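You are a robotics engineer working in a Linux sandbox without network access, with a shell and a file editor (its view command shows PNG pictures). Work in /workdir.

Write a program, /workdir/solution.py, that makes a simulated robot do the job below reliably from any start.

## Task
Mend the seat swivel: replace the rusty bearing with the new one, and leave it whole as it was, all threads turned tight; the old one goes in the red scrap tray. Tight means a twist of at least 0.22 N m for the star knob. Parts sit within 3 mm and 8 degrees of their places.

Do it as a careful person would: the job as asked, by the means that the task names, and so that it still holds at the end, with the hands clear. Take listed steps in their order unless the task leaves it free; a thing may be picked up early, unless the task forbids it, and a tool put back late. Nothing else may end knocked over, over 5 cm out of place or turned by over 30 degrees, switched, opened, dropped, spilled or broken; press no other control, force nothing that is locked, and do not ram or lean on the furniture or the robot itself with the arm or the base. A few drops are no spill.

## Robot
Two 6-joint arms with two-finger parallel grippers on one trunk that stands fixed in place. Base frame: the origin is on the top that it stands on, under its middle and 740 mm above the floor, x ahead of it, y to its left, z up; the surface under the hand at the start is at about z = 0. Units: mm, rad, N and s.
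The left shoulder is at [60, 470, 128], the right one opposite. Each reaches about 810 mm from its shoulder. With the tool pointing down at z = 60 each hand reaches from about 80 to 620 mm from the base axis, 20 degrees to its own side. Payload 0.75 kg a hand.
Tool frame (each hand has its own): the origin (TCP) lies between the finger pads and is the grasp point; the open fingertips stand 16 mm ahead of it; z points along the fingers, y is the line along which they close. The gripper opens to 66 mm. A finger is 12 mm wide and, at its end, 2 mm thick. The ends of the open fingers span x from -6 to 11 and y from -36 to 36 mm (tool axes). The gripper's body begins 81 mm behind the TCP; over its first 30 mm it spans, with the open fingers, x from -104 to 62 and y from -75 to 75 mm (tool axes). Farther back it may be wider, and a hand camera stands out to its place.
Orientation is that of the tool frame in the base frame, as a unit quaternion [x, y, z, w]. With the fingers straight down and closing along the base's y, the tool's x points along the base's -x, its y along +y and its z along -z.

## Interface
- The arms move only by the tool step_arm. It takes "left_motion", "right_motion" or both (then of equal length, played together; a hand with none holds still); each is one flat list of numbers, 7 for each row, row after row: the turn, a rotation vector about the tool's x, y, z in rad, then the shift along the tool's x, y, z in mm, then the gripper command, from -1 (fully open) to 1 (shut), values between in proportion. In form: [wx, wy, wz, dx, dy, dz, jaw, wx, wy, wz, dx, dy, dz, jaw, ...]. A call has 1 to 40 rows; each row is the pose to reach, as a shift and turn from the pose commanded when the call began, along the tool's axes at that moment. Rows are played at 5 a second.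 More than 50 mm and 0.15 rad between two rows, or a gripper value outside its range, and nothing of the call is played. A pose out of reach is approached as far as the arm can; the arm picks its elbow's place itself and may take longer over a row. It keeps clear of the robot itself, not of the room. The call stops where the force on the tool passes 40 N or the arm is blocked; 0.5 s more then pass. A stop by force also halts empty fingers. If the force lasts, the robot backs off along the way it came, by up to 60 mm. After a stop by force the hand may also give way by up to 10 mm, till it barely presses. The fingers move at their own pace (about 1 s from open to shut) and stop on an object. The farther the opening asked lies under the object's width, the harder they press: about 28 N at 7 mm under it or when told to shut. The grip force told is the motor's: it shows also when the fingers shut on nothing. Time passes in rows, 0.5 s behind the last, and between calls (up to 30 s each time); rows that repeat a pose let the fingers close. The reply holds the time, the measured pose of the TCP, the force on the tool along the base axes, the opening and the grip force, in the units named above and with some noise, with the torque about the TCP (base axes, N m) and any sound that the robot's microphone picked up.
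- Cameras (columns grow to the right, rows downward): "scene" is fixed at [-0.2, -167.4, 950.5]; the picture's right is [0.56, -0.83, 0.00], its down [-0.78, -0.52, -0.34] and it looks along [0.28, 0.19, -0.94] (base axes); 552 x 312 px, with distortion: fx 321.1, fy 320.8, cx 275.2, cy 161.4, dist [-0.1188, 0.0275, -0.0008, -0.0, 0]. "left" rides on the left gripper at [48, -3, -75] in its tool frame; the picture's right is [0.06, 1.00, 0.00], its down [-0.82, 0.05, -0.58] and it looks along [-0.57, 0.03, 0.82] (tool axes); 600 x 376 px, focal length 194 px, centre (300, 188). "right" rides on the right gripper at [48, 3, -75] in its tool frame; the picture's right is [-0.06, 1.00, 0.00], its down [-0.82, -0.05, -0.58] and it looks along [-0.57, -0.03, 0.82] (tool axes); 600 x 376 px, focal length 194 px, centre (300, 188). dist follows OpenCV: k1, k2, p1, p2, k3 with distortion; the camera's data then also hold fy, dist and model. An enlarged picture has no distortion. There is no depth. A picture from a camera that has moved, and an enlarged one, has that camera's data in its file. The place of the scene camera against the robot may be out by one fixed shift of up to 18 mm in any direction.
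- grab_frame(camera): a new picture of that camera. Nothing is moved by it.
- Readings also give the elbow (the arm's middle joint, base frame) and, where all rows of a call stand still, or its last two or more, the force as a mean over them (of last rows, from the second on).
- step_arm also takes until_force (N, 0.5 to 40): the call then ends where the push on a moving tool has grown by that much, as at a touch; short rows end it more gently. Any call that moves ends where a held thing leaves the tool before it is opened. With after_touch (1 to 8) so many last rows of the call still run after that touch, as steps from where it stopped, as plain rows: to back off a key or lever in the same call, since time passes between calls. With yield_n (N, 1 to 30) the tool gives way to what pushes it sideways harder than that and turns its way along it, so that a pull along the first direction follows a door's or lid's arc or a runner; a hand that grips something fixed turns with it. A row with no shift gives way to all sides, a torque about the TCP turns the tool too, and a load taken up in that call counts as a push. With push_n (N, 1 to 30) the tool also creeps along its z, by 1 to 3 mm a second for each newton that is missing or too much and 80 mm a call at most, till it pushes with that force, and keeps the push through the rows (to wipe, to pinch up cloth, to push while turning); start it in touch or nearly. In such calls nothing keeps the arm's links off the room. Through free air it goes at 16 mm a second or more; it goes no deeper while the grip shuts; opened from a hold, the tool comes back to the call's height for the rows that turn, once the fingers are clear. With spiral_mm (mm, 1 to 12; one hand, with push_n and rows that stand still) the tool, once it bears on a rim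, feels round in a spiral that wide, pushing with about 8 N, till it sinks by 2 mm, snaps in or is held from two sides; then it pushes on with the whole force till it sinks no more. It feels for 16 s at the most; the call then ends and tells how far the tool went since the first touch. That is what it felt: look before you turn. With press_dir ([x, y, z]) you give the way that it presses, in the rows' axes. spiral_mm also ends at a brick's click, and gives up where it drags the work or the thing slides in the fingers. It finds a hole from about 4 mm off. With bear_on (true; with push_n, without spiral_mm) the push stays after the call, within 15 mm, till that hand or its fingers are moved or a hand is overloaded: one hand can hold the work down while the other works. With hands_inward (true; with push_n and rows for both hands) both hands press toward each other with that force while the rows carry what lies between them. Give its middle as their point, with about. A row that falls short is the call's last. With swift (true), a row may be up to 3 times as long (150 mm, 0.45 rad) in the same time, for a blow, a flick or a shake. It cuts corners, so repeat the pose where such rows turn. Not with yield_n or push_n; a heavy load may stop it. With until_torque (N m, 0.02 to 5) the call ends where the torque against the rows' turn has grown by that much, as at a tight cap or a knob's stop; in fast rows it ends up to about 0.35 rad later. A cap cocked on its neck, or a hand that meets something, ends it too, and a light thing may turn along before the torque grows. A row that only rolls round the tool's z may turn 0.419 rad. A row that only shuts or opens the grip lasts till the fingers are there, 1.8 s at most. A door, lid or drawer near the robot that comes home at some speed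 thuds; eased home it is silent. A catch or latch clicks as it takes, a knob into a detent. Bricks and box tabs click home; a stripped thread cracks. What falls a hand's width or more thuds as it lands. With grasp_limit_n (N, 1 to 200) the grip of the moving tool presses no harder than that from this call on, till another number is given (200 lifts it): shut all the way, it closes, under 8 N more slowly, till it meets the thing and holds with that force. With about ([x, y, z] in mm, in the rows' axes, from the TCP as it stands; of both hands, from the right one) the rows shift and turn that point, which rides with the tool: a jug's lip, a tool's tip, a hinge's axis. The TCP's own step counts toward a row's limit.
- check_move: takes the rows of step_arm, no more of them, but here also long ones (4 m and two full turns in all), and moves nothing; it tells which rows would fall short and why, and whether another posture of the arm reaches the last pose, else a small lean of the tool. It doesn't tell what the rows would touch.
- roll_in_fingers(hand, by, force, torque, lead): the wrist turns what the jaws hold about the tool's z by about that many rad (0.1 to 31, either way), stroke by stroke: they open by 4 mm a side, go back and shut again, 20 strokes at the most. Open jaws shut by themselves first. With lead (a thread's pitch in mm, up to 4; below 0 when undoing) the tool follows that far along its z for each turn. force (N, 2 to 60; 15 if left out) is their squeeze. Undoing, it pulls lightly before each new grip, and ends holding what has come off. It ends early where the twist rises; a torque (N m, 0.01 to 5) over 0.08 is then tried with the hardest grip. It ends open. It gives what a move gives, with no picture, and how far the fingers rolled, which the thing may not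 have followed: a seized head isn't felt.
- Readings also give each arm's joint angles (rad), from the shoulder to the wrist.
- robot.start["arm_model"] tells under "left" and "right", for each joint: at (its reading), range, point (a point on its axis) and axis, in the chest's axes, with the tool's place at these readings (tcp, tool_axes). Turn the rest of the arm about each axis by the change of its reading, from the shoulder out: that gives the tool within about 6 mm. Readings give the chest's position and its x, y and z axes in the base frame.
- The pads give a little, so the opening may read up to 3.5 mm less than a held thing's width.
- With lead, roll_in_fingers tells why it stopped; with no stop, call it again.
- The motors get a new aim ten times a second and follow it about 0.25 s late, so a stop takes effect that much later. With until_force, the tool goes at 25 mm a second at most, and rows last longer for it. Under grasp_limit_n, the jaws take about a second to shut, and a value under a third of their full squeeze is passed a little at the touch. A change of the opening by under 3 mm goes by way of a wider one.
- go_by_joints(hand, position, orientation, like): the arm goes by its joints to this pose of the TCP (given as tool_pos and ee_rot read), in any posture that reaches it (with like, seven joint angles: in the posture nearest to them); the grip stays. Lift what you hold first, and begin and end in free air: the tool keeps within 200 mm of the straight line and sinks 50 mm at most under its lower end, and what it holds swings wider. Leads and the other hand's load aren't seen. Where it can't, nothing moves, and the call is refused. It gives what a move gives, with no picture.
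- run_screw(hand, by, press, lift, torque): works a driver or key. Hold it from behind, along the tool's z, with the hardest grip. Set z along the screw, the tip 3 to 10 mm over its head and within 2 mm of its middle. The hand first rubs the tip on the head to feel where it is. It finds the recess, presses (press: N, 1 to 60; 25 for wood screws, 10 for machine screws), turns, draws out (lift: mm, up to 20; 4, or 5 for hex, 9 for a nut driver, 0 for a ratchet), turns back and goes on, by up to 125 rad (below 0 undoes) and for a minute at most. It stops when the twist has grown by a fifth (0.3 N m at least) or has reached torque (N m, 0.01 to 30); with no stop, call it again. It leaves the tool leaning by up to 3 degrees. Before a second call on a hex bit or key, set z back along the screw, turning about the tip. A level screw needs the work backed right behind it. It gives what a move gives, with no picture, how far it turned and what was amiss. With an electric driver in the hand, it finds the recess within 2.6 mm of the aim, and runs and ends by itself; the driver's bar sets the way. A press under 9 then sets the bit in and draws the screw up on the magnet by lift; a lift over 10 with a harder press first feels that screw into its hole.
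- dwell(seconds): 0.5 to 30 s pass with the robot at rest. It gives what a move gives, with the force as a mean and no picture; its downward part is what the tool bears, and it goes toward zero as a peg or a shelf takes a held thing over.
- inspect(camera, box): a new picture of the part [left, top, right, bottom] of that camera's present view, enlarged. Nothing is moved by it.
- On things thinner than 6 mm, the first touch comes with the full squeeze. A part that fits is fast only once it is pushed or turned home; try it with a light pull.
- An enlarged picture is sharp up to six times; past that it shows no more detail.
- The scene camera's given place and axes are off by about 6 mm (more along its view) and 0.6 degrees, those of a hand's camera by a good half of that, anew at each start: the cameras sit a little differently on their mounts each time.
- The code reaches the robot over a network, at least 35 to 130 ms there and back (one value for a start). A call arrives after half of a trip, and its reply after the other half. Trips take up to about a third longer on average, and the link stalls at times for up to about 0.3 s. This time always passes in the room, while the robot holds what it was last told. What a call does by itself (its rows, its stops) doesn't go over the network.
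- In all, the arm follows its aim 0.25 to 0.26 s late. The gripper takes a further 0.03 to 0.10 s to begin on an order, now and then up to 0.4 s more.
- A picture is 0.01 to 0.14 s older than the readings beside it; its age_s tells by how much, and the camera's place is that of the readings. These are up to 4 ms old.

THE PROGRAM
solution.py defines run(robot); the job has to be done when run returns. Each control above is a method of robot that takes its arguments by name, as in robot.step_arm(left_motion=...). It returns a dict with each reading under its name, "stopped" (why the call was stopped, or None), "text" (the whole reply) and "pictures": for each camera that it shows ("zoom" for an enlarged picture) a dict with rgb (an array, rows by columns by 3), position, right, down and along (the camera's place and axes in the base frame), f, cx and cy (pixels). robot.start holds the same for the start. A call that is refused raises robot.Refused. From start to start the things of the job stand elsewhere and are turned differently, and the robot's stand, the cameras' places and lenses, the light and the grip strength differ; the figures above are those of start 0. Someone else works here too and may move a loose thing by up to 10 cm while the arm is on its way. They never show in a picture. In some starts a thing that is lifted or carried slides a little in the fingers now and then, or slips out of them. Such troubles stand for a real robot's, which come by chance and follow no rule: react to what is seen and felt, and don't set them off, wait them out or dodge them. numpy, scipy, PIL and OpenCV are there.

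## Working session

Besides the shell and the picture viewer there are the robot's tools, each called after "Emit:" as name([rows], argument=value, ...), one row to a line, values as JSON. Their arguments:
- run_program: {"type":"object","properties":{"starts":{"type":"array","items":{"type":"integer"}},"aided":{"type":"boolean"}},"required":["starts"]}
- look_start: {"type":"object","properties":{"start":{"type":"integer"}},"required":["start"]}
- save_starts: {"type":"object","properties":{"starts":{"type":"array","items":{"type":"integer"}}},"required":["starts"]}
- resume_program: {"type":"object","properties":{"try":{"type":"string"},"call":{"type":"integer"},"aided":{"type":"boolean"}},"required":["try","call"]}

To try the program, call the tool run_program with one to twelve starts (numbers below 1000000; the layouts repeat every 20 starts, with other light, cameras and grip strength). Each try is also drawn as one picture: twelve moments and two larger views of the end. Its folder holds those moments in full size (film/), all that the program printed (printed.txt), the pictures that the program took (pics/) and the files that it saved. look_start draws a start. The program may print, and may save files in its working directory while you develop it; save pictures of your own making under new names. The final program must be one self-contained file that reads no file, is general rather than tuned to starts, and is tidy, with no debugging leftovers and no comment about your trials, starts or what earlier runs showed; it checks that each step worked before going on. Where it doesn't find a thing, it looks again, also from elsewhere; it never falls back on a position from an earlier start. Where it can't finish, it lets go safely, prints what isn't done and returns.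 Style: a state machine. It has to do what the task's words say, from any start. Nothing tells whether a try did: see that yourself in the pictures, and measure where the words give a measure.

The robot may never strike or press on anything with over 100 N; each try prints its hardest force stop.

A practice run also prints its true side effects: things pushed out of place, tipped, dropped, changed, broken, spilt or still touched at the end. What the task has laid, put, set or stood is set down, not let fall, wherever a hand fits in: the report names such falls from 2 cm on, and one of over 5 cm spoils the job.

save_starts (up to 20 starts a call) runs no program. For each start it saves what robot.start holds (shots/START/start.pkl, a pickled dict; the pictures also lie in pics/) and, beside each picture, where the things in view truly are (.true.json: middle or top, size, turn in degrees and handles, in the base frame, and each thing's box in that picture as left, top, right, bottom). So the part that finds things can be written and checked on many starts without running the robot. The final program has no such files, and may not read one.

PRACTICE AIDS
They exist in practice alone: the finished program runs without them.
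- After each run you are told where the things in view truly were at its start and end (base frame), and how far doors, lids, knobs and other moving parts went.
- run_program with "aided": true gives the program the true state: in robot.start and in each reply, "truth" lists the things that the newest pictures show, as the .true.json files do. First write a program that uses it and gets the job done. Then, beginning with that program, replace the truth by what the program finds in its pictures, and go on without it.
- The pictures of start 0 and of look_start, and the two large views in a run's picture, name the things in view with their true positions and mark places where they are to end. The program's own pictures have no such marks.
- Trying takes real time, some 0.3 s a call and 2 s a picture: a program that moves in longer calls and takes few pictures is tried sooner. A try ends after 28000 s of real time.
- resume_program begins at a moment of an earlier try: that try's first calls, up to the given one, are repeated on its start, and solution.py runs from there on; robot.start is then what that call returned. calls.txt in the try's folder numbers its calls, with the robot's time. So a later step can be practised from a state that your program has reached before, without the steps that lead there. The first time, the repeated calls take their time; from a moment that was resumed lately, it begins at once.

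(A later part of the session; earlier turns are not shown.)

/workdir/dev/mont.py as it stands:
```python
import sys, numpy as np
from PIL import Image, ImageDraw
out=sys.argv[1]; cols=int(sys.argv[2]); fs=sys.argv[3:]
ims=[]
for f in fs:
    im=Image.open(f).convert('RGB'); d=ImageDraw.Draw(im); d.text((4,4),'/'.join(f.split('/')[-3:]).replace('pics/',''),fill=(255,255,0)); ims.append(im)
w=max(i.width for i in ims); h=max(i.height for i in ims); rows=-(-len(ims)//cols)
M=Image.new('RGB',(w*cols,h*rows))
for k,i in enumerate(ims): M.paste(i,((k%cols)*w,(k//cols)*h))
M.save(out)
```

Emit:
run_program(starts=[4,9,11,12,20,23,25,26,28,30,33,37])

```text
start 4: the program ran to its end; ended at 718 s after 493 calls; force stops 0; side effects: none; picture: runs/016_start4/film.png
truly, at the start (base frame, mm): new bearing middle [225.0, 12.0, 8.0], turned 80.0 degrees; seat spider middle [349.0, -11.0, 86.0], turned -90.0 degrees; brass collar middle [349.0, -11.0, 105.0], turned -90.0 degrees; star knob middle [349.0, -12.0, 121.0], turned -90.0 degrees; rusty bearing middle [349.0, -11.0, 64.0], turned -90.0 degrees; scrap top [387.0, -242.0, 4.0], turned -64.0 degrees; swivel stand middle [349.0, -11.0, 60.0], turned -90.0 degrees; red scrap tray middle [387.0, -242.0, 15.0], turned -64.0 degrees; leaflet middle [628.0, -35.0, 133.0], turned -91.0 degrees
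truly, at the end (base frame, mm): new bearing middle [349.0, -10.0, 64.0], turned 68.0 degrees; seat spider middle [349.0, -10.0, 86.0], turned -90.0 degrees; brass collar middle [350.0, -10.0, 105.0], turned -93.0 degrees; star knob middle [350.0, -11.0, 121.0], turned 18.0 degrees; rusty bearing middle [383.0, -230.0, 12.0], turned -113.0 degrees; scrap top [388.0, -241.0, 4.0], turned -64.0 degrees; yellow duster middle [278.0, 478.0, 25.0], its own corners [[383.0, 517.0, 5.0], [331.0, 433.0, 29.0], [223.0, 416.0, 39.0], [223.0, 545.0, 61.0]], 21% lying open; red scrap tray middle [388.0, -241.0, 15.0], turned -64.0 degrees; cloth tub middle [389.0, 474.0, 40.0], turned -90.0 degrees; green cloth middle [478.0, 483.0, 34.0], its own corners [[509.0, 479.0, 5.0], [455.0, 398.0, 7.0], [545.0, 405.0, 53.0], [495.0, 580.0, 62.0]], 26% lying open; swivel stand middle [349.0, -11.0, 60.0], turned -90.0 degrees; orange t-shirt middle [406.0, -629.0, 44.0], its own corners (two of the hem, then the upper outer ends) [[414.0, -723.0, 3.0], [388.0, -619.0, 2.0], [533.0, -710.0, 12.0], [347.0, -697.0, 1.0]], the middle of its top edge [438.0, -519.0, 4.0], 12% lying open
[493] The swivel is mended.
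[493] real 775 cpu 71 sim 718.0 pics 110

start 9: the program ran to its end; ended at 784 s after 513 calls; force stops 0; side effects: none; picture: runs/016_start9/film.png
truly, at the start (base frame, mm): new bearing middle [239.0, 138.0, 8.0], turned -140.0 degrees; seat spider middle [349.0, -11.0, 86.0], turned -90.0 degrees; brass collar middle [349.0, -11.0, 105.0], turned -90.0 degrees; star knob middle [349.0, -12.0, 121.0], turned -90.0 degrees; rusty bearing middle [349.0, -11.0, 64.0], turned -90.0 degrees; scrap top [318.0, -282.0, 4.0], turned -109.0 degrees; red scrap tray middle [318.0, -282.0, 15.0], turned -109.0 degrees; swivel stand middle [349.0, -11.0, 60.0], turned -90.0 degrees; leaflet middle [624.0, 12.0, 133.0], turned -92.0 degrees
truly, at the end (base frame, mm): new bearing middle [349.0, -12.0, 64.0], turned -134.0 degrees; seat spider middle [350.0, -11.0, 86.0], turned -90.0 degrees; brass collar middle [350.0, -11.0, 105.0], turned -98.0 degrees; star knob middle [350.0, -10.0, 121.0], turned 24.0 degrees; rusty bearing middle [321.0, -282.0, 12.0], turned -169.0 degrees; scrap top [318.0, -282.0, 4.0], turned -109.0 degrees; red scrap tray middle [318.0, -282.0, 15.0], turned -109.0 degrees; yellow duster middle [278.0, 478.0, 25.0], its own corners [[383.0, 517.0, 5.0], [331.0, 433.0, 29.0], [223.0, 416.0, 39.0], [223.0, 545.0, 61.0]], 21% lying open; cloth tub middle [389.0, 474.0, 40.0], turned -90.0 degrees; green cloth middle [478.0, 483.0, 34.0], its own corners [[509.0, 479.0, 5.0], [455.0, 398.0, 7.0], [545.0, 405.0, 53.0], [495.0, 580.0, 62.0]], 26% lying open; swivel stand middle [349.0, -11.0, 60.0], turned -90.0 degrees; orange t-shirt middle [406.0, -629.0, 44.0], its own corners (two of the hem, then the upper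 outer ends) [[414.0, -723.0, 3.0], [388.0, -619.0, 2.0], [533.0, -710.0, 12.0], [347.0, -697.0, 1.0]], the middle of its top edge [438.0, -519.0, 4.0], 12% lying open
[513] The swivel is mended.
[513] real 859 cpu 96 sim 784.2 pics 114

start 11: the program ran to its end; ended at 430 s after 217 calls; force stops 0; side effects: none; picture: runs/016_start11/film.png
truly, at the start (base frame, mm): new bearing middle [246.0, 164.0, 8.0], turned -126.0 degrees; seat spider middle [349.0, -11.0, 86.0], turned -90.0 degrees; brass collar middle [349.0, -11.0, 105.0], turned -90.0 degrees; star knob middle [349.0, -12.0, 121.0], turned -90.0 degrees; rusty bearing middle [349.0, -11.0, 64.0], turned -90.0 degrees; scrap top [382.0, -239.0, 4.0], turned -74.0 degrees; swivel stand middle [349.0, -11.0, 60.0], turned -90.0 degrees; red scrap tray middle [382.0, -239.0, 15.0], turned -74.0 degrees; leaflet middle [622.0, -9.0, 133.0], turned -91.0 degrees
truly, at the end (base frame, mm): new bearing middle [246.0, 164.0, 8.0], turned -126.0 degrees; seat spider middle [355.0, -20.0, 86.0], turned -125.0 degrees; brass collar middle [356.0, -20.0, 105.0], turned -99.0 degrees; star knob middle [354.0, -20.0, 122.0], turned 156.0 degrees; rusty bearing middle [355.0, -20.0, 64.0], turned -98.0 degrees; scrap top [382.0, -239.0, 4.0], turned -74.0 degrees; swivel stand middle [355.0, -20.0, 60.0], turned -97.0 degrees; red scrap tray middle [382.0, -239.0, 15.0], turned -74.0 degrees; yellow duster middle [278.0, 478.0, 25.0], its own corners [[383.0, 517.0, 5.0], [330.0, 433.0, 29.0], [223.0, 416.0, 39.0], [223.0, 545.0, 61.0]], 21% lying open; leaflet middle [622.0, -9.0, 133.0], turned -91.0 degrees; cloth tub middle [389.0, 474.0, 40.0], turned -90.0 degrees;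 green cloth middle [478.0, 483.0, 34.0], its own corners [[509.0, 480.0, 5.0], [454.0, 398.0, 7.0], [545.0, 405.0, 53.0], [494.0, 580.0, 62.0]], 26% lying open
[26] Setback: the star knob is not to be seen on the post
[88] Setback: the star knob is not to be seen
[157] Setback: the star knob is not to be seen
[163] Setback: no hand can get at the star knob
[190] Setback: the star knob is not to be seen on the post
[202] Setback: the star knob is not to be seen on the post
[217] Setback: the star knob is not to be seen on the post
[217] real 649 cpu 231 sim 429.6 pics 100

start 12: the program ran to its end; ended at 766 s after 491 calls; force stops 0; side effects: none; picture: runs/016_start12/film.png
truly, at the start (base frame, mm): new bearing middle [326.0, 144.0, 8.0], turned -174.0 degrees; seat spider middle [349.0, -11.0, 86.0], turned -90.0 degrees; brass collar middle [349.0, -11.0, 105.0], turned -90.0 degrees; star knob middle [349.0, -12.0, 121.0], turned -90.0 degrees; rusty bearing middle [349.0, -11.0, 64.0], turned -90.0 degrees; scrap top [364.0, -230.0, 4.0], turned -88.0 degrees; red scrap tray middle [364.0, -230.0, 15.0], turned -88.0 degrees; swivel stand middle [349.0, -11.0, 60.0], turned -90.0 degrees; leaflet middle [614.0, -15.0, 133.0], turned -95.0 degrees
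truly, at the end (base frame, mm): new bearing middle [350.0, -11.0, 64.0], turned 177.0 degrees; seat spider middle [349.0, -10.0, 86.0], turned 180.0 degrees; brass collar middle [349.0, -10.0, 105.0], turned -99.0 degrees; star knob middle [350.0, -10.0, 121.0], turned 32.0 degrees; rusty bearing middle [362.0, -221.0, 12.0], turned -108.0 degrees; scrap top [364.0, -230.0, 4.0], turned -88.0 degrees; yellow duster middle [278.0, 478.0, 25.0], its own corners [[383.0, 517.0, 5.0], [330.0, 433.0, 29.0], [223.0, 416.0, 39.0], [223.0, 545.0, 61.0]], 21% lying open; red scrap tray middle [364.0, -230.0, 15.0], turned -88.0 degrees; cloth tub middle [389.0, 474.0, 40.0], turned -90.0 degrees; green cloth middle [478.0, 483.0, 34.0], its own corners [[509.0, 480.0, 5.0], [454.0, 398.0, 7.0], [545.0, 405.0, 53.0], [494.0, 580.0, 62.0]], 26% lying open; swivel stand middle [349.0, -11.0, 60.0], turned -90.0 degrees; orange t-shirt middle [407.0, -629.0, 44.0], its own corners (two of the hem, then the upper outer ends) [[414.0, -723.0, 3.0], [388.0, -618.0, 2.0], [533.0, -709.0, 12.0], [347.0, -697.0, 1.0]], the middle of its top edge [438.0, -519.0, 4.0], 12% lying open
[491] The swivel is mended.
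[491] real 826 cpu 76 sim 765.6 pics 110

start 20: the program ran to its end; ended at 723 s after 492 calls; force stops 0; side effects: none; picture: runs/016_start20/film.png
truly, at the start (base frame, mm): new bearing middle [274.0, 179.0, 8.0], turned -180.0 degrees; seat spider middle [349.0, -11.0, 86.0], turned -90.0 degrees; brass collar middle [349.0, -11.0, 105.0], turned -90.0 degrees; star knob middle [349.0, -12.0, 121.0], turned -90.0 degrees; rusty bearing middle [349.0, -11.0, 64.0], turned -90.0 degrees; scrap top [315.0, -278.0, 4.0], turned -117.0 degrees; swivel stand middle [349.0, -11.0, 60.0], turned -90.0 degrees; red scrap tray middle [315.0, -278.0, 15.0], turned -117.0 degrees; leaflet middle [645.0, -19.0, 133.0], turned -88.0 degrees
truly, at the end (base frame, mm): new bearing middle [349.0, -12.0, 64.0], turned -180.0 degrees; seat spider middle [349.0, -10.0, 86.0], turned -90.0 degrees; brass collar middle [349.0, -10.0, 105.0], turned -128.0 degrees; star knob middle [350.0, -10.0, 121.0], turned 19.0 degrees; rusty bearing middle [316.0, -282.0, 12.0], turned -141.0 degrees; scrap top [315.0, -278.0, 4.0], turned -117.0 degrees; red scrap tray middle [315.0, -278.0, 15.0], turned -117.0 degrees; yellow duster middle [278.0, 478.0, 25.0], its own corners [[383.0, 517.0, 5.0], [330.0, 433.0, 29.0], [223.0, 416.0, 39.0], [223.0, 545.0, 61.0]], 21% lying open; cloth tub middle [389.0, 474.0, 40.0], turned -90.0 degrees; green cloth middle [478.0, 483.0, 34.0], its own corners [[509.0, 480.0, 5.0], [454.0, 398.0, 7.0], [545.0, 405.0, 53.0], [494.0, 580.0, 62.0]], 26% lying open; swivel stand middle [349.0, -11.0, 60.0], turned -90.0 degrees; orange t-shirt middle [407.0, -629.0, 44.0], its own corners (two of the hem, then the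 upper outer ends) [[414.0, -723.0, 3.0], [388.0, -618.0, 2.0], [533.0, -709.0, 12.0], [347.0, -697.0, 1.0]], the middle of its top edge [438.0, -519.0, 4.0], 12% lying open
[492] The swivel is mended.
[492] real 734 cpu 71 sim 723.4 pics 109

start 23: the program ran to its end; ended at 744 s after 491 calls; force stops 0; side effects: none; picture: runs/016_start23/film.png
truly, at the start (base frame, mm): new bearing middle [429.0, 223.0, 8.0], turned -4.0 degrees; seat spider middle [349.0, -11.0, 86.0], turned -90.0 degrees; brass collar middle [349.0, -11.0, 105.0], turned -90.0 degrees; star knob middle [349.0, -12.0, 121.0], turned -90.0 degrees; rusty bearing middle [349.0, -11.0, 64.0], turned -90.0 degrees; scrap top [316.0, -257.0, 4.0], turned -65.0 degrees; swivel stand middle [349.0, -11.0, 60.0], turned -90.0 degrees; red scrap tray middle [316.0, -257.0, 15.0], turned -65.0 degrees; leaflet middle [631.0, 23.0, 133.0], turned -88.0 degrees
truly, at the end (base frame, mm): new bearing middle [349.0, -12.0, 64.0], turned -29.0 degrees; seat spider middle [350.0, -11.0, 86.0], turned -90.0 degrees; brass collar middle [349.0, -12.0, 105.0], turned -98.0 degrees; star knob middle [350.0, -11.0, 121.0], turned 21.0 degrees; rusty bearing middle [317.0, -259.0, 12.0], turned -108.0 degrees; scrap top [316.0, -256.0, 4.0], turned -65.0 degrees; red scrap tray middle [316.0, -256.0, 15.0], turned -65.0 degrees; yellow duster middle [278.0, 478.0, 25.0], its own corners [[383.0, 517.0, 5.0], [331.0, 433.0, 29.0], [223.0, 416.0, 39.0], [223.0, 545.0, 61.0]], 21% lying open; cloth tub middle [389.0, 474.0, 40.0], turned -90.0 degrees; green cloth middle [478.0, 483.0, 34.0], its own corners [[509.0, 479.0, 5.0], [455.0, 398.0, 7.0], [545.0, 405.0, 53.0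], [495.0, 580.0, 62.0]], 26% lying open; swivel stand middle [349.0, -11.0, 60.0], turned -90.0 degrees; orange t-shirt middle [406.0, -629.0, 44.0], its own corners (two of the hem, then the upper outer ends) [[414.0, -723.0, 3.0], [388.0, -619.0, 2.0], [533.0, -710.0, 12.0], [347.0, -697.0, 1.0]], the middle of its top edge [438.0, -519.0, 4.0], 12% lying open
[491] The swivel is mended.
[491] real 764 cpu 70 sim 743.7 pics 110

start 25: the program ran to its end; ended at 725 s after 488 calls; force stops 0; side effects: none; picture: runs/016_start25/film.png
truly, at the start (base frame, mm): new bearing middle [384.0, 144.0, 8.0], turned 165.0 degrees; seat spider middle [349.0, -11.0, 86.0], turned -90.0 degrees; brass collar middle [349.0, -11.0, 105.0], turned -90.0 degrees; star knob middle [349.0, -12.0, 121.0], turned -90.0 degrees; rusty bearing middle [349.0, -11.0, 64.0], turned -90.0 degrees; scrap top [325.0, -257.0, 4.0], turned -110.0 degrees; red scrap tray middle [325.0, -257.0, 15.0], turned -110.0 degrees; swivel stand middle [349.0, -11.0, 60.0], turned -90.0 degrees; leaflet middle [633.0, 6.0, 133.0], turned -87.0 degrees
truly, at the end (base frame, mm): new bearing middle [351.0, -13.0, 64.0], turned 150.0 degrees; seat spider middle [351.0, -12.0, 86.0], turned -92.0 degrees; brass collar middle [350.0, -12.0, 105.0], turned -95.0 degrees; star knob middle [352.0, -13.0, 121.0], turned 17.0 degrees; rusty bearing middle [318.0, -253.0, 12.0], turned -167.0 degrees; scrap top [324.0, -261.0, 4.0], turned -110.0 degrees; red scrap tray middle [324.0, -261.0, 15.0], turned -110.0 degrees; yellow duster middle [278.0, 478.0, 25.0], its own corners [[383.0, 517.0, 5.0], [330.0, 433.0, 29.0], [223.0, 416.0, 39.0], [223.0, 545.0, 61.0]],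 21% lying open; cloth tub middle [389.0, 474.0, 40.0], turned -90.0 degrees; green cloth middle [478.0, 483.0, 34.0], its own corners [[509.0, 480.0, 5.0], [454.0, 398.0, 7.0], [545.0, 405.0, 53.0], [494.0, 580.0, 62.0]], 26% lying open; swivel stand middle [351.0, -13.0, 60.0], turned -92.0 degrees; orange t-shirt middle [407.0, -629.0, 44.0], its own corners (two of the hem, then the upper outer ends) [[414.0, -723.0, 3.0], [388.0, -618.0, 2.0], [533.0, -709.0, 12.0], [347.0, -697.0, 1.0]], the middle of its top edge [438.0, -519.0, 4.0], 12% lying open
[488] The swivel is mended.
[488] real 735 cpu 70 sim 725.4 pics 108

start 26: the program ran to its end; ended at 750 s after 481 calls; force stops 0; side effects: none; picture: runs/016_start26/film.png
truly, at the start (base frame, mm): new bearing middle [363.0, 293.0, 8.0], turned -117.0 degrees; seat spider middle [349.0, -11.0, 86.0], turned -90.0 degrees; brass collar middle [349.0, -11.0, 105.0], turned -90.0 degrees; star knob middle [349.0, -12.0, 121.0], turned -90.0 degrees; rusty bearing middle [349.0, -11.0, 64.0], turned -90.0 degrees; scrap top [330.0, -266.0, 4.0], turned -102.0 degrees; swivel stand middle [349.0, -11.0, 60.0], turned -90.0 degrees; red scrap tray middle [330.0, -266.0, 15.0], turned -102.0 degrees; yellow duster middle [278.0, 478.0, 25.0], its own corners [[383.0, 517.0, 5.0], [331.0, 433.0, 29.0], [223.0, 416.0, 39.0], [223.0, 545.0, 61.0]], 21% lying open; cloth tub middle [389.0, 474.0, 40.0], turned -90.0 degrees; leaflet middle [617.0, -23.0, 133.0], turned -87.0 degrees; green cloth middle [478.0, 483.0, 34.0], its own corners [[509.0, 479.0, 5.0], [455.0, 398.0, 7.0], [545.0, 405.0, 53.0], [495.0, 580.0, 62.0]], 26% lying open
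truly, at the end (base frame, mm): new bearing middle [349.0, -12.0, 64.0], turned -145.0 degrees; seat spider middle [349.0, -10.0, 86.0], turned -90.0 degrees; brass collar middle [349.0, -10.0, 105.0], turned -102.0 degrees; star knob middle [350.0, -11.0, 121.0], turned 20.0 degrees; rusty bearing middle [326.0, -273.0, 12.0], turned -140.0 degrees; scrap top [331.0, -266.0, 4.0], turned -102.0 degrees; red scrap tray middle [331.0, -266.0, 15.0], turned -102.0 degrees; yellow duster middle [278.0, 478.0, 25.0], its own corners [[383.0, 517.0, 5.0], [331.0, 433.0, 29.0], [223.0, 416.0, 39.0], [223.0, 545.0, 61.0]], 21% lying open; cloth tub middle [389.0, 474.0, 40.0], turned -90.0 degrees; green cloth middle [478.0, 483.0, 34.0], its own corners [[509.0, 479.0, 5.0], [455.0, 398.0, 7.0], [545.0, 405.0, 53.0], [495.0, 580.0, 62.0]], 26% lying open; swivel stand middle [349.0, -11.0, 60.0], turned -90.0 degrees; orange t-shirt middle [406.0, -629.0, 44.0], its own corners (two of the hem, then the upper outer ends) [[414.0, -723.0, 3.0], [388.0, -619.0, 2.0], [533.0, -710.0, 12.0], [347.0, -697.0, 1.0]], the middle of its top edge [438.0, -519.0, 4.0], 12% lying open
[481] The swivel is mended.
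[481] real 797 cpu 73 sim 750.3 pics 109

start 28: the program ran to its end; ended at 773 s after 527 calls; force stops 0; side effects: none; picture: runs/016_start28/film.png
truly, at the start (base frame, mm): new bearing middle [385.0, 182.0, 8.0], turned -11.0 degrees; seat spider middle [349.0, 39.0, 86.0], turned -90.0 degrees; brass collar middle [349.0, 39.0, 105.0], turned -90.0 degrees; star knob middle [349.0, 38.0, 121.0], turned -90.0 degrees; rusty bearing middle [349.0, 39.0, 64.0], turned -90.0 degrees; scrap top [318.0, -246.0, 4.0], turned -62.0 degrees; swivel stand middle [349.0, 39.0, 60.0], turned -90.0 degrees; red scrap tray middle [318.0, -246.0, 15.0], turned -62.0 degrees; leaflet middle [629.0, 13.0, 133.0], turned -91.0 degrees
truly, at the end (base frame, mm): new bearing middle [349.0, 38.0, 64.0], turned -26.0 degrees; seat spider middle [349.0, 39.0, 86.0], turned -90.0 degrees; brass collar middle [349.0, 38.0, 105.0], turned -68.0 degrees; star knob middle [350.0, 40.0, 121.0], turned 59.0 degrees; rusty bearing middle [323.0, -253.0, 12.0], turned -108.0 degrees; scrap top [319.0, -246.0, 4.0], turned -62.0 degrees; red scrap tray middle [319.0, -246.0, 15.0], turned -62.0 degrees; yellow duster middle [278.0, 528.0, 25.0], its own corners [[383.0, 567.0, 5.0], [331.0, 483.0, 29.0], [223.0, 466.0, 39.0], [223.0, 595.0, 61.0]], 21% lying open; cloth tub middle [389.0, 524.0, 40.0], turned -90.0 degrees; orange t-shirt middle [406.0, -579.0, 44.0], its own corners (two of the hem, then the upper outer ends) [[414.0, -673.0, 3.0], [388.0, -569.0, 2.0], [533.0, -660.0, 12.0], [347.0, -647.0, 1.0]], the middle of its top edge [438.0, -469.0, 4.0], 12% lying open; swivel stand middle [349.0, 39.0, 60.0], turned -90.0 degrees; green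 cloth middle [478.0, 533.0, 34.0], its own corners [[509.0, 529.0, 5.0], [455.0, 448.0, 7.0], [545.0, 455.0, 53.0], [495.0, 630.0, 62.0]], 26% lying open
[350] Setback: the arm was stopped
[527] The swivel is mended.
[527] real 778 cpu 70 sim 772.8 pics 112

start 30: the program ran to its end; ended at 777 s after 525 calls; force stops 0; side effects: none; picture: runs/016_start30/film.png
truly, at the start (base frame, mm): new bearing middle [277.0, 287.0, 8.0], turned 125.0 degrees; seat spider middle [349.0, 39.0, 86.0], turned -90.0 degrees; brass collar middle [349.0, 39.0, 105.0], turned -90.0 degrees; star knob middle [349.0, 38.0, 121.0], turned -90.0 degrees; rusty bearing middle [349.0, 39.0, 64.0], turned -90.0 degrees; scrap top [317.0, -230.0, 4.0], turned -79.0 degrees; swivel stand middle [349.0, 39.0, 60.0], turned -90.0 degrees; red scrap tray middle [317.0, -230.0, 15.0], turned -79.0 degrees; leaflet middle [629.0, 45.0, 133.0], turned -96.0 degrees; yellow duster middle [278.0, 528.0, 25.0], its own corners [[382.0, 567.0, 5.0], [330.0, 483.0, 29.0], [223.0, 466.0, 39.0], [223.0, 595.0, 61.0]], 21% lying open
truly, at the end (base frame, mm): new bearing middle [349.0, 38.0, 64.0], turned 92.0 degrees; seat spider middle [349.0, 38.0, 86.0], turned -90.0 degrees; brass collar middle [350.0, 39.0, 105.0], turned -87.0 degrees; star knob middle [350.0, 40.0, 121.0], turned 53.0 degrees; rusty bearing middle [317.0, -229.0, 12.0], turned -106.0 degrees; scrap top [317.0, -230.0, 4.0], turned -79.0 degrees; red scrap tray middle [317.0, -230.0, 15.0], turned -79.0 degrees; yellow duster middle [278.0, 528.0, 25.0], its own corners [[382.0, 567.0, 5.0], [330.0, 483.0, 29.0], [223.0, 466.0, 39.0], [223.0, 595.0, 61.0]], 21% lying open; cloth tub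 middle [389.0, 524.0, 40.0], turned -90.0 degrees; orange t-shirt middle [407.0, -579.0, 44.0], its own corners (two of the hem, then the upper outer ends) [[414.0, -673.0, 3.0], [388.0, -568.0, 2.0], [533.0, -659.0, 12.0], [347.0, -647.0, 1.0]], the middle of its top edge [438.0, -469.0, 4.0], 12% lying open; swivel stand middle [349.0, 39.0, 60.0], turned -90.0 degrees; green cloth middle [478.0, 533.0, 34.0], its own corners [[509.0, 530.0, 5.0], [454.0, 448.0, 7.0], [545.0, 455.0, 53.0], [494.0, 630.0, 62.0]], 26% lying open
[525] The swivel is mended.
[525] real 811 cpu 72 sim 776.9 pics 125

start 33: the program ran to its end; ended at 761 s after 497 calls; force stops 0; side effects: none; picture: runs/016_start33/film.png
truly, at the start (base frame, mm): new bearing middle [338.0, 290.0, 8.0], turned 170.0 degrees; seat spider middle [349.0, 39.0, 86.0], turned -90.0 degrees; brass collar middle [349.0, 39.0, 105.0], turned -90.0 degrees; star knob middle [349.0, 38.0, 121.0], turned -90.0 degrees; rusty bearing middle [349.0, 39.0, 64.0], turned -90.0 degrees; scrap top [336.0, -190.0, 4.0], turned -87.0 degrees; swivel stand middle [349.0, 39.0, 60.0], turned -90.0 degrees; red scrap tray middle [336.0, -190.0, 15.0], turned -87.0 degrees; leaflet middle [625.0, 29.0, 133.0], turned -84.0 degrees; yellow duster middle [278.0, 528.0, 25.0], its own corners [[382.0, 567.0, 5.0], [330.0, 483.0, 29.0], [223.0, 466.0, 39.0], [223.0, 595.0, 61.0]], 21% lying open; cloth tub middle [389.0, 524.0, 40.0], turned -90.0 degrees
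truly, at the end (base frame, mm): new bearing middle [349.0, 38.0, 64.0], turned 146.0 degrees; seat spider middle [349.0, 39.0, 86.0], turned -90.0 degrees; brass collar middle [349.0, 39.0, 105.0], turned -77.0 degrees; star knob middle [350.0, 40.0, 121.0], turned 51.0 degrees; rusty bearing middle [337.0, -190.0, 12.0], turned -166.0 degrees; scrap top [336.0, -190.0, 4.0], turned -87.0 degrees; red scrap tray middle [336.0, -190.0, 15.0], turned -87.0 degrees; yellow duster middle [278.0, 528.0, 25.0], its own corners [[382.0, 567.0, 5.0], [330.0, 483.0, 29.0], [223.0, 466.0, 39.0], [223.0, 595.0, 61.0]], 21% lying open; cloth tub middle [389.0, 524.0, 40.0], turned -90.0 degrees; orange t-shirt middle [407.0, -579.0, 44.0], its own corners (two of the hem, then the upper outer ends) [[414.0, -673.0, 3.0], [388.0, -568.0, 2.0], [533.0, -659.0, 12.0], [347.0, -647.0, 1.0]], the middle of its top edge [438.0, -469.0, 4.0], 12% lying open; swivel stand middle [349.0, 39.0, 60.0], turned -90.0 degrees; green cloth middle [478.0, 533.0, 34.0], its own corners [[509.0, 530.0, 5.0], [454.0, 448.0, 7.0], [545.0, 455.0, 53.0], [494.0, 630.0, 62.0]], 26% lying open
[497] The swivel is mended.
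[497] real 801 cpu 71 sim 760.6 pics 110

start 37: the program ran to its end; ended at 623 s after 574 calls; force stops 0; side effects: none; picture: runs/016_start37/film.png
truly, at the start (base frame, mm): new bearing middle [380.0, 110.0, 8.0], turned 98.0 degrees; seat spider middle [349.0, -11.0, 86.0], turned -90.0 degrees; brass collar middle [349.0, -11.0, 105.0], turned -90.0 degrees; star knob middle [349.0, -12.0, 121.0], turned -90.0 degrees; rusty bearing middle [349.0, -11.0, 64.0], turned -90.0 degrees; scrap top [371.0, -251.0, 4.0], turned -76.0 degrees; red scrap tray middle [371.0, -251.0, 15.0], turned -76.0 degrees; swivel stand middle [349.0, -11.0, 60.0], turned -90.0 degrees; leaflet middle [637.0, 17.0, 133.0], turned -93.0 degrees
truly, at the end (base frame, mm): new bearing middle [380.0, 110.0, 8.0], turned 98.0 degrees; seat spider middle [349.0, -11.0, 86.0], turned -90.0 degrees; brass collar middle [234.0, -316.0, 14.0], turned 61.0 degrees; star knob middle [166.0, 7.0, 12.0], turned -104.0 degrees; rusty bearing middle [349.0, -11.0, 64.0], turned -90.0 degrees; scrap top [371.0, -251.0, 4.0], turned -76.0 degrees; red scrap tray middle [371.0, -251.0, 15.0], turned -76.0 degrees; swivel stand middle [349.0, -11.0, 60.0], turned -90.0 degrees; yellow duster middle [278.0, 478.0, 25.0], its own corners [[383.0, 517.0, 5.0], [330.0, 433.0, 29.0], [223.0, 416.0, 39.0], [223.0, 545.0, 61.0]], 21% lying open; cloth tub middle [389.0, 474.0, 40.0], turned -90.0 degrees; orange t-shirt middle [407.0, -629.0, 44.0], its own corners (two of the hem, then the upper outer ends) [[414.0, -723.0, 3.0], [388.0, -618.0, 2.0], [533.0, -709.0, 12.0], [347.0, -697.0, 1.0]], the middle of its top edge [438.0, -519.0, 4.0], 12% lying open
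[161] Setback: the arm was stopped
[230] Setback: the brass collar is not to be seen
[299] Setback: the brass collar is not to be seen
[367] Setback: the brass collar is not to be seen
[436] Setback: the brass collar is not to be seen
[506] Setback: the brass collar is not to be seen
[574] Setback: the brass collar is not to be seen
[574] real 576 cpu 41 sim 622.0 pics 248
```

```bash
cd /workdir && head -75 runs/016_start11/say.txt | cut -c1-220
```

```text
[0] STATE survey  None  t 0
[1]   see fingers 222/292=0.76 [-0.88  1.54 -0.79]
[3]   see fingers 292/292=1.00 [-0.81  1.41 -0.6 ]
[4]   see find stand 81/90=0.90
[5]   see fingers 251/291=0.86 [ 2.78 -3.27  1.04]
[7]   see fingers 291/291=1.00 [ 2.87 -3.17  1.11]
[8]   see find stand 79/96=0.82
[8] sight left innov [-0.77  1.86 -0.31] [ 7.07 -6.88 14.44] left [ 7.06 -2.23  6.25] J6 -0.0
[8] sight right innov [3.44 5.69 0.47] [-5.11  6.83 35.67] left [14.81 -0.61 10.25] J6 0.0
[8] stand [367.48 -24.27  -0.  ] 2.080598040892785
[8] STATE find_things  None  t 6.3
[10]   see scrap tray 157/184=0.85 z 14.8 tint [1.11 0.13] off [25.31  0.36 14.79] [-0.43  0.56 -1.02]
[12]   see new bearing 182/204=0.89 z 9.8 tint [-0.06 -0.06] off [-0.56  1.61  9.81] [-0.73 -0.53  0.  ]
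[17]   see stand 7/217=0.03
[17]   see stand 216/227=0.95
[17] SURPRISE 35.4992643574338 10.446393499494844
[17] sight right innov [4.4  3.31 1.15] [ 27.66 -22.25 -20.57] left [ 0.17 -0.05 -0.03] J6 -0.02
[18]   see spider 326/343=0.95 z 72.3 tint [0.21 0.1 ] off [-0.5  -0.2   0.27] [-0.04 -0.34 -0.05]
[19]   see stand 201/215=0.93
[19] sight right innov [0.23 0.14 0.05] [ 0.78  0.04 -0.09] left [ 0.41  0.01 -0.05] J6 -0.02
[19] STATE choose  None right t 15.6
[19] plan star knob table strain 31.3 right (np.float64(0.0), np.float64(0.33))
[19] STATE approach star knob table right t 15.6
[20]   >> step_arm {} None | right hand out of reach, approached as far as the arm can: row 4 (row 4: the arm is stretched; short by 6.0 mm and 0.017 rad)
[21]   >> step_arm {} None | right hand out of reach, approached as far as the arm can: row 1 (row 1: the arm is stretched; short by 4.0 mm and 0.017 rad)
[22]   see stand 14/223=0.06
[22]   see stand 191/200=0.95
[22] SURPRISE 21.58136798714217 3.8120366811621658
[22] sight right innov [ 6.99 -2.18 -1.4 ] [11.65 18.17 45.77] left [-4.74 -8.11  0.13] J6 -0.23
[23]   see star knob 202/234=0.86 z 113.5 tint [ 0.05 -0.02] off [4.5  5.04 4.05] [-1.82  1.02 18.08]
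[23] STATE wind star knob table right t 20.6
[25]   see stand 2/223=0.01
[25]   see stand 211/221=0.95
[25] SURPRISE 30.38119424361107 2.538386842951162
[25] sight right innov [-1.5   2.6  -0.46] [-15.72 -26.   -46.47] left [ 0.27 -0.07 -0.57] J6 1.93
[26]   see star knob 95/308=0.31 z 118.5 tint [ 0.08 -0.01] off [-4.84  3.68  4.92] [ 0.06  0.43 -6.13]
[26] PRINT Setback: the star knob is not to be seen on the post
[26] STATE recover star knob table right t 23.4
[27]   >> step_arm {} None | right hand out of reach, approached as far as the arm can: row 1 (row 1: the arm is stretched; short by 5.0 mm and 0.0 rad)
[27] STATE take_stock star knob table right t 25.2
[31]   see stand 171/224=0.76
[31] sight right innov [ 0.01 -1.08  1.61] [  1.02  -4.2  -31.55] left [  0.25   6.15 -17.64] J6 0.07
[32]   see star knob 71/216=0.33 z 107.9 tint [ 0.04 -0.05] off [ 2.36 -2.02 -4.65] [ 0.28  0.19 29.62]
[33]   see star knob 61/220=0.28 z 115.9 tint [0.01 0.02] off [-0.39  0.54 -5.58] [  0.15  -0.07 -19.26]
[34]   see star knob 42/78=0.54 z -4.7 tint [0.25 0.12] off [-2.55  5.27 -4.73] [ 0.    0.14 -1.61]
[34]   see star knob tip1.0 60/101=0.59 z -4.4 tint [0.25 0.11] off [ 5.26  6.44 -4.45] [   1.23   -0.   -139.92]
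[34]   see star knob tip1.6 48/77=0.62 z -8.4 tint [0.27 0.1 ] off [-18.58  -0.6   -8.42] [  0.03   0.51 -83.05]
[34]   see star knob tip3.1 65/110=0.59 z -10.3 tint [0.2  0.12] off [ -4.46  -5.04 -10.27] [  0.36   0.02 176.36]
[36]   see star knob 58/110=0.53 z 10.1 tint [ 0.02 -0.01] off [ 9.33  3.62 10.13] [  0.04  -0.13 -19.88]
[36]   see star knob tip1.0 70/129=0.54 z 12.2 tint [ 0.02 -0.01] off [ 1.6   8.53 12.23] [  0.36  -0.22 -98.8 ]
[36]   see star knob tip1.6 57/99=0.58 z 4.1 tint [ 0.01 -0.01] off [-1.66  2.61  4.05] [  -0.12    1.89 -101.31]
[36]   see star knob tip3.1 84/150=0.56 z -11.0 tint [ 0.01 -0.01] off [ -3.43 -18.56 -11.01] [  6.55   0.23 -28.95]
[37]   see star knob 58/140=0.41 z -10.4 tint [0.25 0.59] off [ 10.43   9.58 -10.4 ] [ 0.12 -0.01 17.8 ]
[37]   see star knob tip1.0 65/122=0.53 z -6.7 tint [0.18 0.41] off [12.35 13.69 -6.67] [-1.48 -3.51 92.74]
[37]   see star knob tip1.6 60/131=0.46 z -11.4 tint [0.23 0.58] off [ 11.72  10.59 -11.38] [-2.2   2.07 76.21]
[37]   see star knob tip3.1 89/204=0.44 z -1.8 tint [0.17 0.43] off [16.92 14.39 -1.75] [  1.45  -0.29 107.29]
[41]   see star knob 53/100=0.53 z 5.4 tint [ 0.01 -0.05] off [14.55 -4.07  5.44] [-0.28 -0.1  40.08]
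[41]   see star knob tip1.0 55/99=0.56 z -0.3 tint [0.17 0.52] off [  6.6  -13.2   -0.27] [ -3.6   -0.16 -94.7 ]
[41]   see star knob tip1.6 73/125=0.58 z -6.8 tint [0.16 0.51] off [ 14.42 -14.74  -6.78] [  0.02   1.05 -61.8 ]
[41]   see star knob tip3.1 80/145=0.55 z 7.4 tint [0.25 0.56] off [  9.34 -21.37   7.38] [ 0.74 -0.46 71.16]
[47]   see star knob 44/90=0.49 z -2.0 tint [0.23 0.18] off [  4.25 -13.73  -2.04] [ 0.15 -0.07  6.16]
[47]   see star knob tip1.0 56/98=0.57 z -13.0 tint [0.27 0.14] off [ -4.24   8.22 -13.03] [ -0.97   0.03 132.8 ]
[47]   see star knob tip1.6 44/80=0.55 z -7.4 tint [0.29 0.15] off [-11.71  11.31  -7.41] [ -2.43  -0.94 166.88]
[47]   see star knob tip3.1 67/130=0.52 z 10.3 tint [0.25 0.22] off [  2.37 -10.28  10.35] [  0.76  -4.38 115.38]
[49]   see star knob 71/177=0.40 z -13.6 tint [ 0.01 -0.01] off [ -7.03   3.97 -13.62] [ 0.19  0.1  30.91]
[49]   see star knob tip1.0 78/171=0.46 z 1.9 tint [ 0.   -0.02] off [-9.42  9.48  1.87] [-1.26  1.07 53.95]
[49]   see star knob tip1.6 92/188=0.49 z -3.1 tint [ 0.01 -0.01] off [ 3.66 -2.12 -3.06] [-0.61 -2.1  -6.11]
[49]   see star knob tip3.1 117/263=0.44 z 9.0 tint [ 0.01 -0.01] off [-7.52 -2.78  9.  ] [  0.44   0.58 171.25]
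[54]   see star knob 63/150=0.42 z -1.7 tint [0.27 0.21] off [ -8.69 -13.86  -1.71] [0.09 0.37 1.46]
[54]   see star knob tip1.0 82/166=0.49 z -9.7 tint [0.24 0.17] off [ -3.5  -14.02  -9.66] [ -0.07  -1.81 -35.8 ]
[54]   see star knob tip1.6 60/128=0.47 z -12.6 tint [0.27 0.23] off [  0.56 -20.11 -12.58] [   1.4   -2.9 -126.8]
[54]   see star knob tip3.1 110/215=0.51 z -0.7 tint [0.26 0.22] off [ -0.57 -20.79  -0.66] [  0.05  -1.46 -45.68]
[60]   see star knob 46/123=0.37 z 13.1 tint [0.24 0.08] off [ 6.65  9.88 13.08] [  0.17  -0.01 -18.03]
[60]   see star knob tip1.0 74/149=0.50 z 20.5 tint [0.26 0.08] off [11.73  2.9  20.54] [ -4.63  -2.51 -75.92]
[60]   see star knob tip1.6 42/103=0.41 z -10.1 tint [0.27 0.14] off [-15.61   3.22 -10.06] [ -0.32  -0.91 146.88]
```

```bash
cd /workdir && grep -n "" runs/016_start37/say.txt | sed -n '/^[0-9]*:\[14[0-9]\]/,/^[0-9]*:\[200\]/p' | cut -c1-220 | head -90; echo; grep -E "spider" runs/016_start12/say.txt | cut -c1-200 | head -60
```

```text
116:[140]   eased 5.3 [-0.2 -1.5  7.7] 23.6
117:[144]   see star knob 194/202=0.96 z 2.1 tint [-0.01 -0.08] off [ 0.15 -0.58  0.59] [-0.47  0.04  0.03]
118:[144]   see star knob tip1.0 113/186=0.61 z -4.5 tint [-0.01 -0.09] off [ 1.97  4.1  -6.07] [ -10.63    4.94 -139.89]
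119:[144]   see star knob tip1.6 119/222=0.54 z -2.5 tint [-0.01 -0.1 ] off [ 0.59 -1.65 -4.09] [ -1.3    0.51 168.7 ]
120:[144]   see star knob tip3.1 219/306=0.72 z 14.6 tint [-0.01 -0.08] off [-1.05  3.31 12.99] [ -0.53   0.47 108.  ]
121:[144] STATE choose star knob table right t 211.7
122:[144] plan brass collar table strain 4.4 right (np.float64(0.14), np.float64(0.0))
123:[144] STATE approach brass collar table right t 211.7
124:[150]   see stand 272/285=0.95
125:[150] sight right innov [ 0.23 -0.04  0.13] [ 0.22 -0.57  0.08] left [-0.01 -0.07  0.01] J6 0.03
126:[151]   see brass collar 254/258=0.98 z 100.8 tint [0.33 1.33] off [ 0.07  0.07 -0.15] [-0.14  0.09  0.  ]
127:[153]   see stand 265/270=0.98
128:[153] sight right innov [-0.16 -0.1  -0.08] [ 0.11 -0.11 -0.03] left [ 0.05 -0.01 -0.02] J6 0.03
129:[154]   see brass collar 259/267=0.97 z 100.8 tint [0.33 1.37] off [-0.07  0.11 -0.08] [-0.08  0.07  0.  ]
130:[154] STATE grasp brass collar table right t 229.6
131:[156] settle 1 [-0.11  0.01  0.22] [-0.2  -0.33  0.78] push 6.2
132:[157] shut brass collar 28.4 [-0.88  0.11 -1.09]
133:[157] STATE lift brass collar table right t 234.5
134:[160]   see brass collar 185/186=0.99 z 133.8 tint [0.32 1.38] off [-0.1  -0.48 -0.25] [-0.34  0.26  0.  ]
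135:[160] STATE carry brass collar table right t 237.2
136:[160] aim brass collar table 0.0 [ 265. -280.    0.]
137:[161]   >> step_arm {} stopped in row 12 (right hand): the held thing left the tool; the commanded pose is now the measured one | heard: thud | stopped in row 12 (right hand): the held thing left the tool; the comman
138:[161] PRINT Setback: the arm was stopped
139:[161] STATE recover brass collar table right t 240.7
140:[162] STATE take_stock brass collar table right t 242.4
141:[163]   see brass collar 54/201=0.27 z 6.5 tint [0. 0.] off [  2.4  -11.24   6.49] [-0.02 -0.01 -0.  ]
142:[165]   see brass collar 103/236=0.44 z 7.1 tint [0.1  0.18] off [-0.6  -1.61  7.08] [-0.   -0.23  0.  ]
143:[168]   see stand 224/240=0.93
144:[168] sight right innov [-0.12 -0.14 -0.04] [-0.45  0.48  0.35] left [-0.13  0.1   0.22] J6 0.03
145:[169]   see brass collar 57/181=0.31 z 108.2 tint [0.2  0.07] off [-5.14 -7.33  4.19] [0.06 0.08 0.  ]
146:[170]   see brass collar 58/178=0.33 z 112.2 tint [0.22 0.08] off [-0.08  0.44 -0.77] [0.27 0.03 0.  ]
147:[171]   see brass collar 52/187=0.28 z 116.4 tint [0.22 0.08] off [-0.54 -0.13 -5.58] [ 0.02 -0.24  0.  ]
148:[172]   see brass collar 0/0=0.00 z -5.4 tint [0. 0.] off [ -8.09 -21.99  -5.38] [0. 0. 0.]
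149:[174]   see brass collar 36/159=0.23 z -6.4 tint [0.24 1.14] off [ 4.68  1.98 -6.41] [-0.18  0.02  0.  ]
150:[175]   see brass collar 49/188=0.26 z -6.0 tint [0.07 0.16] off [-0.26 -0.07 -6.02] [-0.03  0.08  0.  ]
151:[176]   see brass collar 55/176=0.31 z -8.6 tint [0.25 1.04] off [ 4.24  2.51 -8.65] [ 0.04 -0.04 -0.  ]
152:[177]   see brass collar 0/0=0.00 z -9.9 tint [0. 0.] off [-11.25 -18.79  -9.87] [0. 0. 0.]
153:[181]   see brass collar 22/77=0.29 z -4.1 tint [0.01 0.  ] off [-0.01  6.84 -4.12] [0.04 0.01 0.  ]
154:[187]   see brass collar 11/57=0.19 z -3.9 tint [ 0.   -0.01] off [-4.52 -0.35 -3.93] [ 0.06 -0.02  0.  ]
155:[189]   see brass collar 36/84=0.43 z 16.7 tint [0.34 0.26] off [-2.63 10.53 -2.27] [-0.05 -0.19 -0.  ]
156:[194]   see brass collar 0/0=0.00 z -9.2 tint [0. 0.] off [ -7.25 -18.    -9.24] [0. 0. 0.]
157:[200]   see brass collar 7/77=0.09 z -2.3 tint [ 0.   -0.01] off [ 1.04  4.01 -2.26] [-0.04 -0.03  0.  ]

[16]   see spider 286/305=0.94 z 72.1 tint [0.19 0.08] off [0.95 0.73 0.12] [-1.12  1.07  0.  ]
[158] plan spider table strain 8.3 right (np.float64(0.14), np.float64(0.55))
[158] STATE approach spider table right t 236.2
[164]   see spider 509/527=0.97 z 72.8 tint [0.21 0.1 ] off [ 0.77 -0.14  0.8 ] [-0.26 -0.02  0.05]
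[167]   see spider 483/492=0.98 z 71.9 tint [0.22 0.11] off [-0.33  0.23 -0.91] [-0.39  0.    0.02]
[167] STATE grasp spider table right t 248.3
[170] shut spider 39.5 [ 0.38 -0.64 -1.26]
[170] STATE lift spider table right t 256.2
[173]   see spider 376/385=0.98 z 136.1 tint [0.22 0.12] off [-0.69 -0.23 -0.12] [ 1.39 -0.04 -2.92]
[173] STATE carry spider table right t 259.7
[173] aim spider table 0.0 [ 155. -120.    0.]
[176]   see spider 376/389=0.97 z 98.8 tint [0.2  0.08] off [-0.    0.06  0.02] [ 0.04 -0.05 -0.03]
[176] STATE lay spider table right t 264.9
[186]   see spider 525/550=0.95 z 2.0 tint [0.19 0.07] off [-0.41 -0.86  0.67] [-0.8  -0.04 -0.04]
[186] STATE choose spider table right t 279.0
[265] plan spider post strain 7.5 right (np.float64(0.14), np.float64(-0.05))
[265] STATE approach spider post right t 387.6
[271]   see spider 493/550=0.90 z 2.3 tint [0.19 0.07] off [ 0.13 -0.34  0.33] [-0.81  0.06  0.03]
[273]   see spider 127/461=0.28 z 3.8 tint [0.01 0.02] off [ 9.52 10.76  1.46] [ 0.09 -0.2   9.29]
[275]   see spider 388/393=0.99 z 2.0 tint [0.19 0.09] off [0.47 1.06 2.  ] [-0.1   0.54  1.84]
[275] STATE choose spider post right t 402.7
[275] plan spider post strain 18.8 right (np.float64(0.36), np.float64(1.41))
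[275] STATE approach spider post right t 402.7
[280]   see spider 414/418=0.99 z 0.9 tint [0.18 0.05] off [-1.33 -0.47 -1.09] [-0.4   0.53  0.18]
[282]   see spider 330/349=0.95 z 0.8 tint [0.19 0.07] off [ 0.17  0.09 -0.16] [-0.53  0.54  0.  ]
[282] STATE grasp spider post right t 418.3
[285] shut spider 39.7 [0.3  1.18 0.89]
[285] STATE lift spider post right t 424.1
[288]   see spider 346/348=0.99 z 28.1 tint [0.21 0.11] off [1.2  0.3  0.01] [-0.36  0.31 -0.14]
[288] STATE carry spider post right t 427.0
[288] held spider slide 0.4 z -0.9 tilt 0.014
[288] aim spider post 2.2 [346.23 -19.24  72.  ]
[293]   see spider 344/348=0.99 z 137.5 tint [0.21 0.13] off [ 0.02  0.04 -0.07] [-0.02 -0.05  0.02]
[293] STATE line_up spider post right t 435.7
[299]   see spider 348/350=0.99 z 126.4 tint [0.22 0.13] off [-0.04 -0.04  0.02] [-0.01 -0.01 -0.  ]
[300] STATE insert spider post right t 444.7
[312] inserted spider over rest -0.6 [0.41 1.34]
[318]   see spider 412/437=0.94 z 71.8 tint [0.22 0.13] off [ 0.32  0.95 -0.19] [-0.29 -0.04 -0.41]
[318] seated spider [ 0.32  0.95 71.81] -0.4154611754244867
[318] STATE choose spider post right t 465.8
[489]   see spider 316/328=0.96 z 71.5 tint [0.17 0.08] off [ 0.58  0.27 -0.26] [-0.55  0.24  0.12]
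[489] final spider [ 0.9   1.22 71.55] -0.29415713098551804
```

```bash
cd /workdir && ls runs/016_start11/*.jpg | head -24; python dev/mont.py v/m.png 3 $(ls runs/016_start11/f00{04,08,17,18,19,22,23,25,26}_*.jpg | head -12); cat dev/replay.py
```

```text
runs/016_start11/f0001_001_fingers.jpg
runs/016_start11/f0003_002_fingers.jpg
runs/016_start11/f0004_003_find_stand.jpg
runs/016_start11/f0005_004_fingers.jpg
runs/016_start11/f0007_005_fingers.jpg
runs/016_start11/f0008_006_find_stand.jpg
runs/016_start11/f0010_007_scrap_tray.jpg
runs/016_start11/f0012_008_new_bearing.jpg
runs/016_start11/f0017_009_stand.jpg
runs/016_start11/f0017_010_stand.jpg
runs/016_start11/f0018_011_spider.jpg
runs/016_start11/f0019_012_stand.jpg
runs/016_start11/f0022_013_stand.jpg
runs/016_start11/f0022_014_stand.jpg
runs/016_start11/f0023_015_star_knob.jpg
runs/016_start11/f0025_016_stand.jpg
runs/016_start11/f0025_017_stand.jpg
runs/016_start11/f0026_018_star_knob.jpg
runs/016_start11/f0031_019_stand.jpg
runs/016_start11/f0032_020_star_knob.jpg
runs/016_start11/f0033_021_star_knob.jpg
runs/016_start11/f0034_022_star_knob.jpg
runs/016_start11/f0034_023_star_knob_tip1.0.jpg
runs/016_start11/f0034_024_star_knob_tip1.6.jpg
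"""replay.py RUN [CALL]: run the current sources against a recorded try."""
import sys, glob, pickle, os, shutil
src = ''.join(open(f).read() for f in sorted(glob.glob('/workdir/src/*.py'))) + open('/workdir/dev/dbg.py').read()
open('/tmp/replay_src.py', 'w').write(src)
exec(compile(src, '/tmp/replay_src.py', 'exec'))
past = pickle.load(open(glob.glob(f'/workdir/runs/{sys.argv[1]}*/log.pkl')[0], 'rb'))
_OUT[0] = '/workdir/v/replay'; shutil.rmtree(_OUT[0], True); os.makedirs(_OUT[0])
run(None, past, int(sys.argv[2]) if len(sys.argv) > 2 else None)
```

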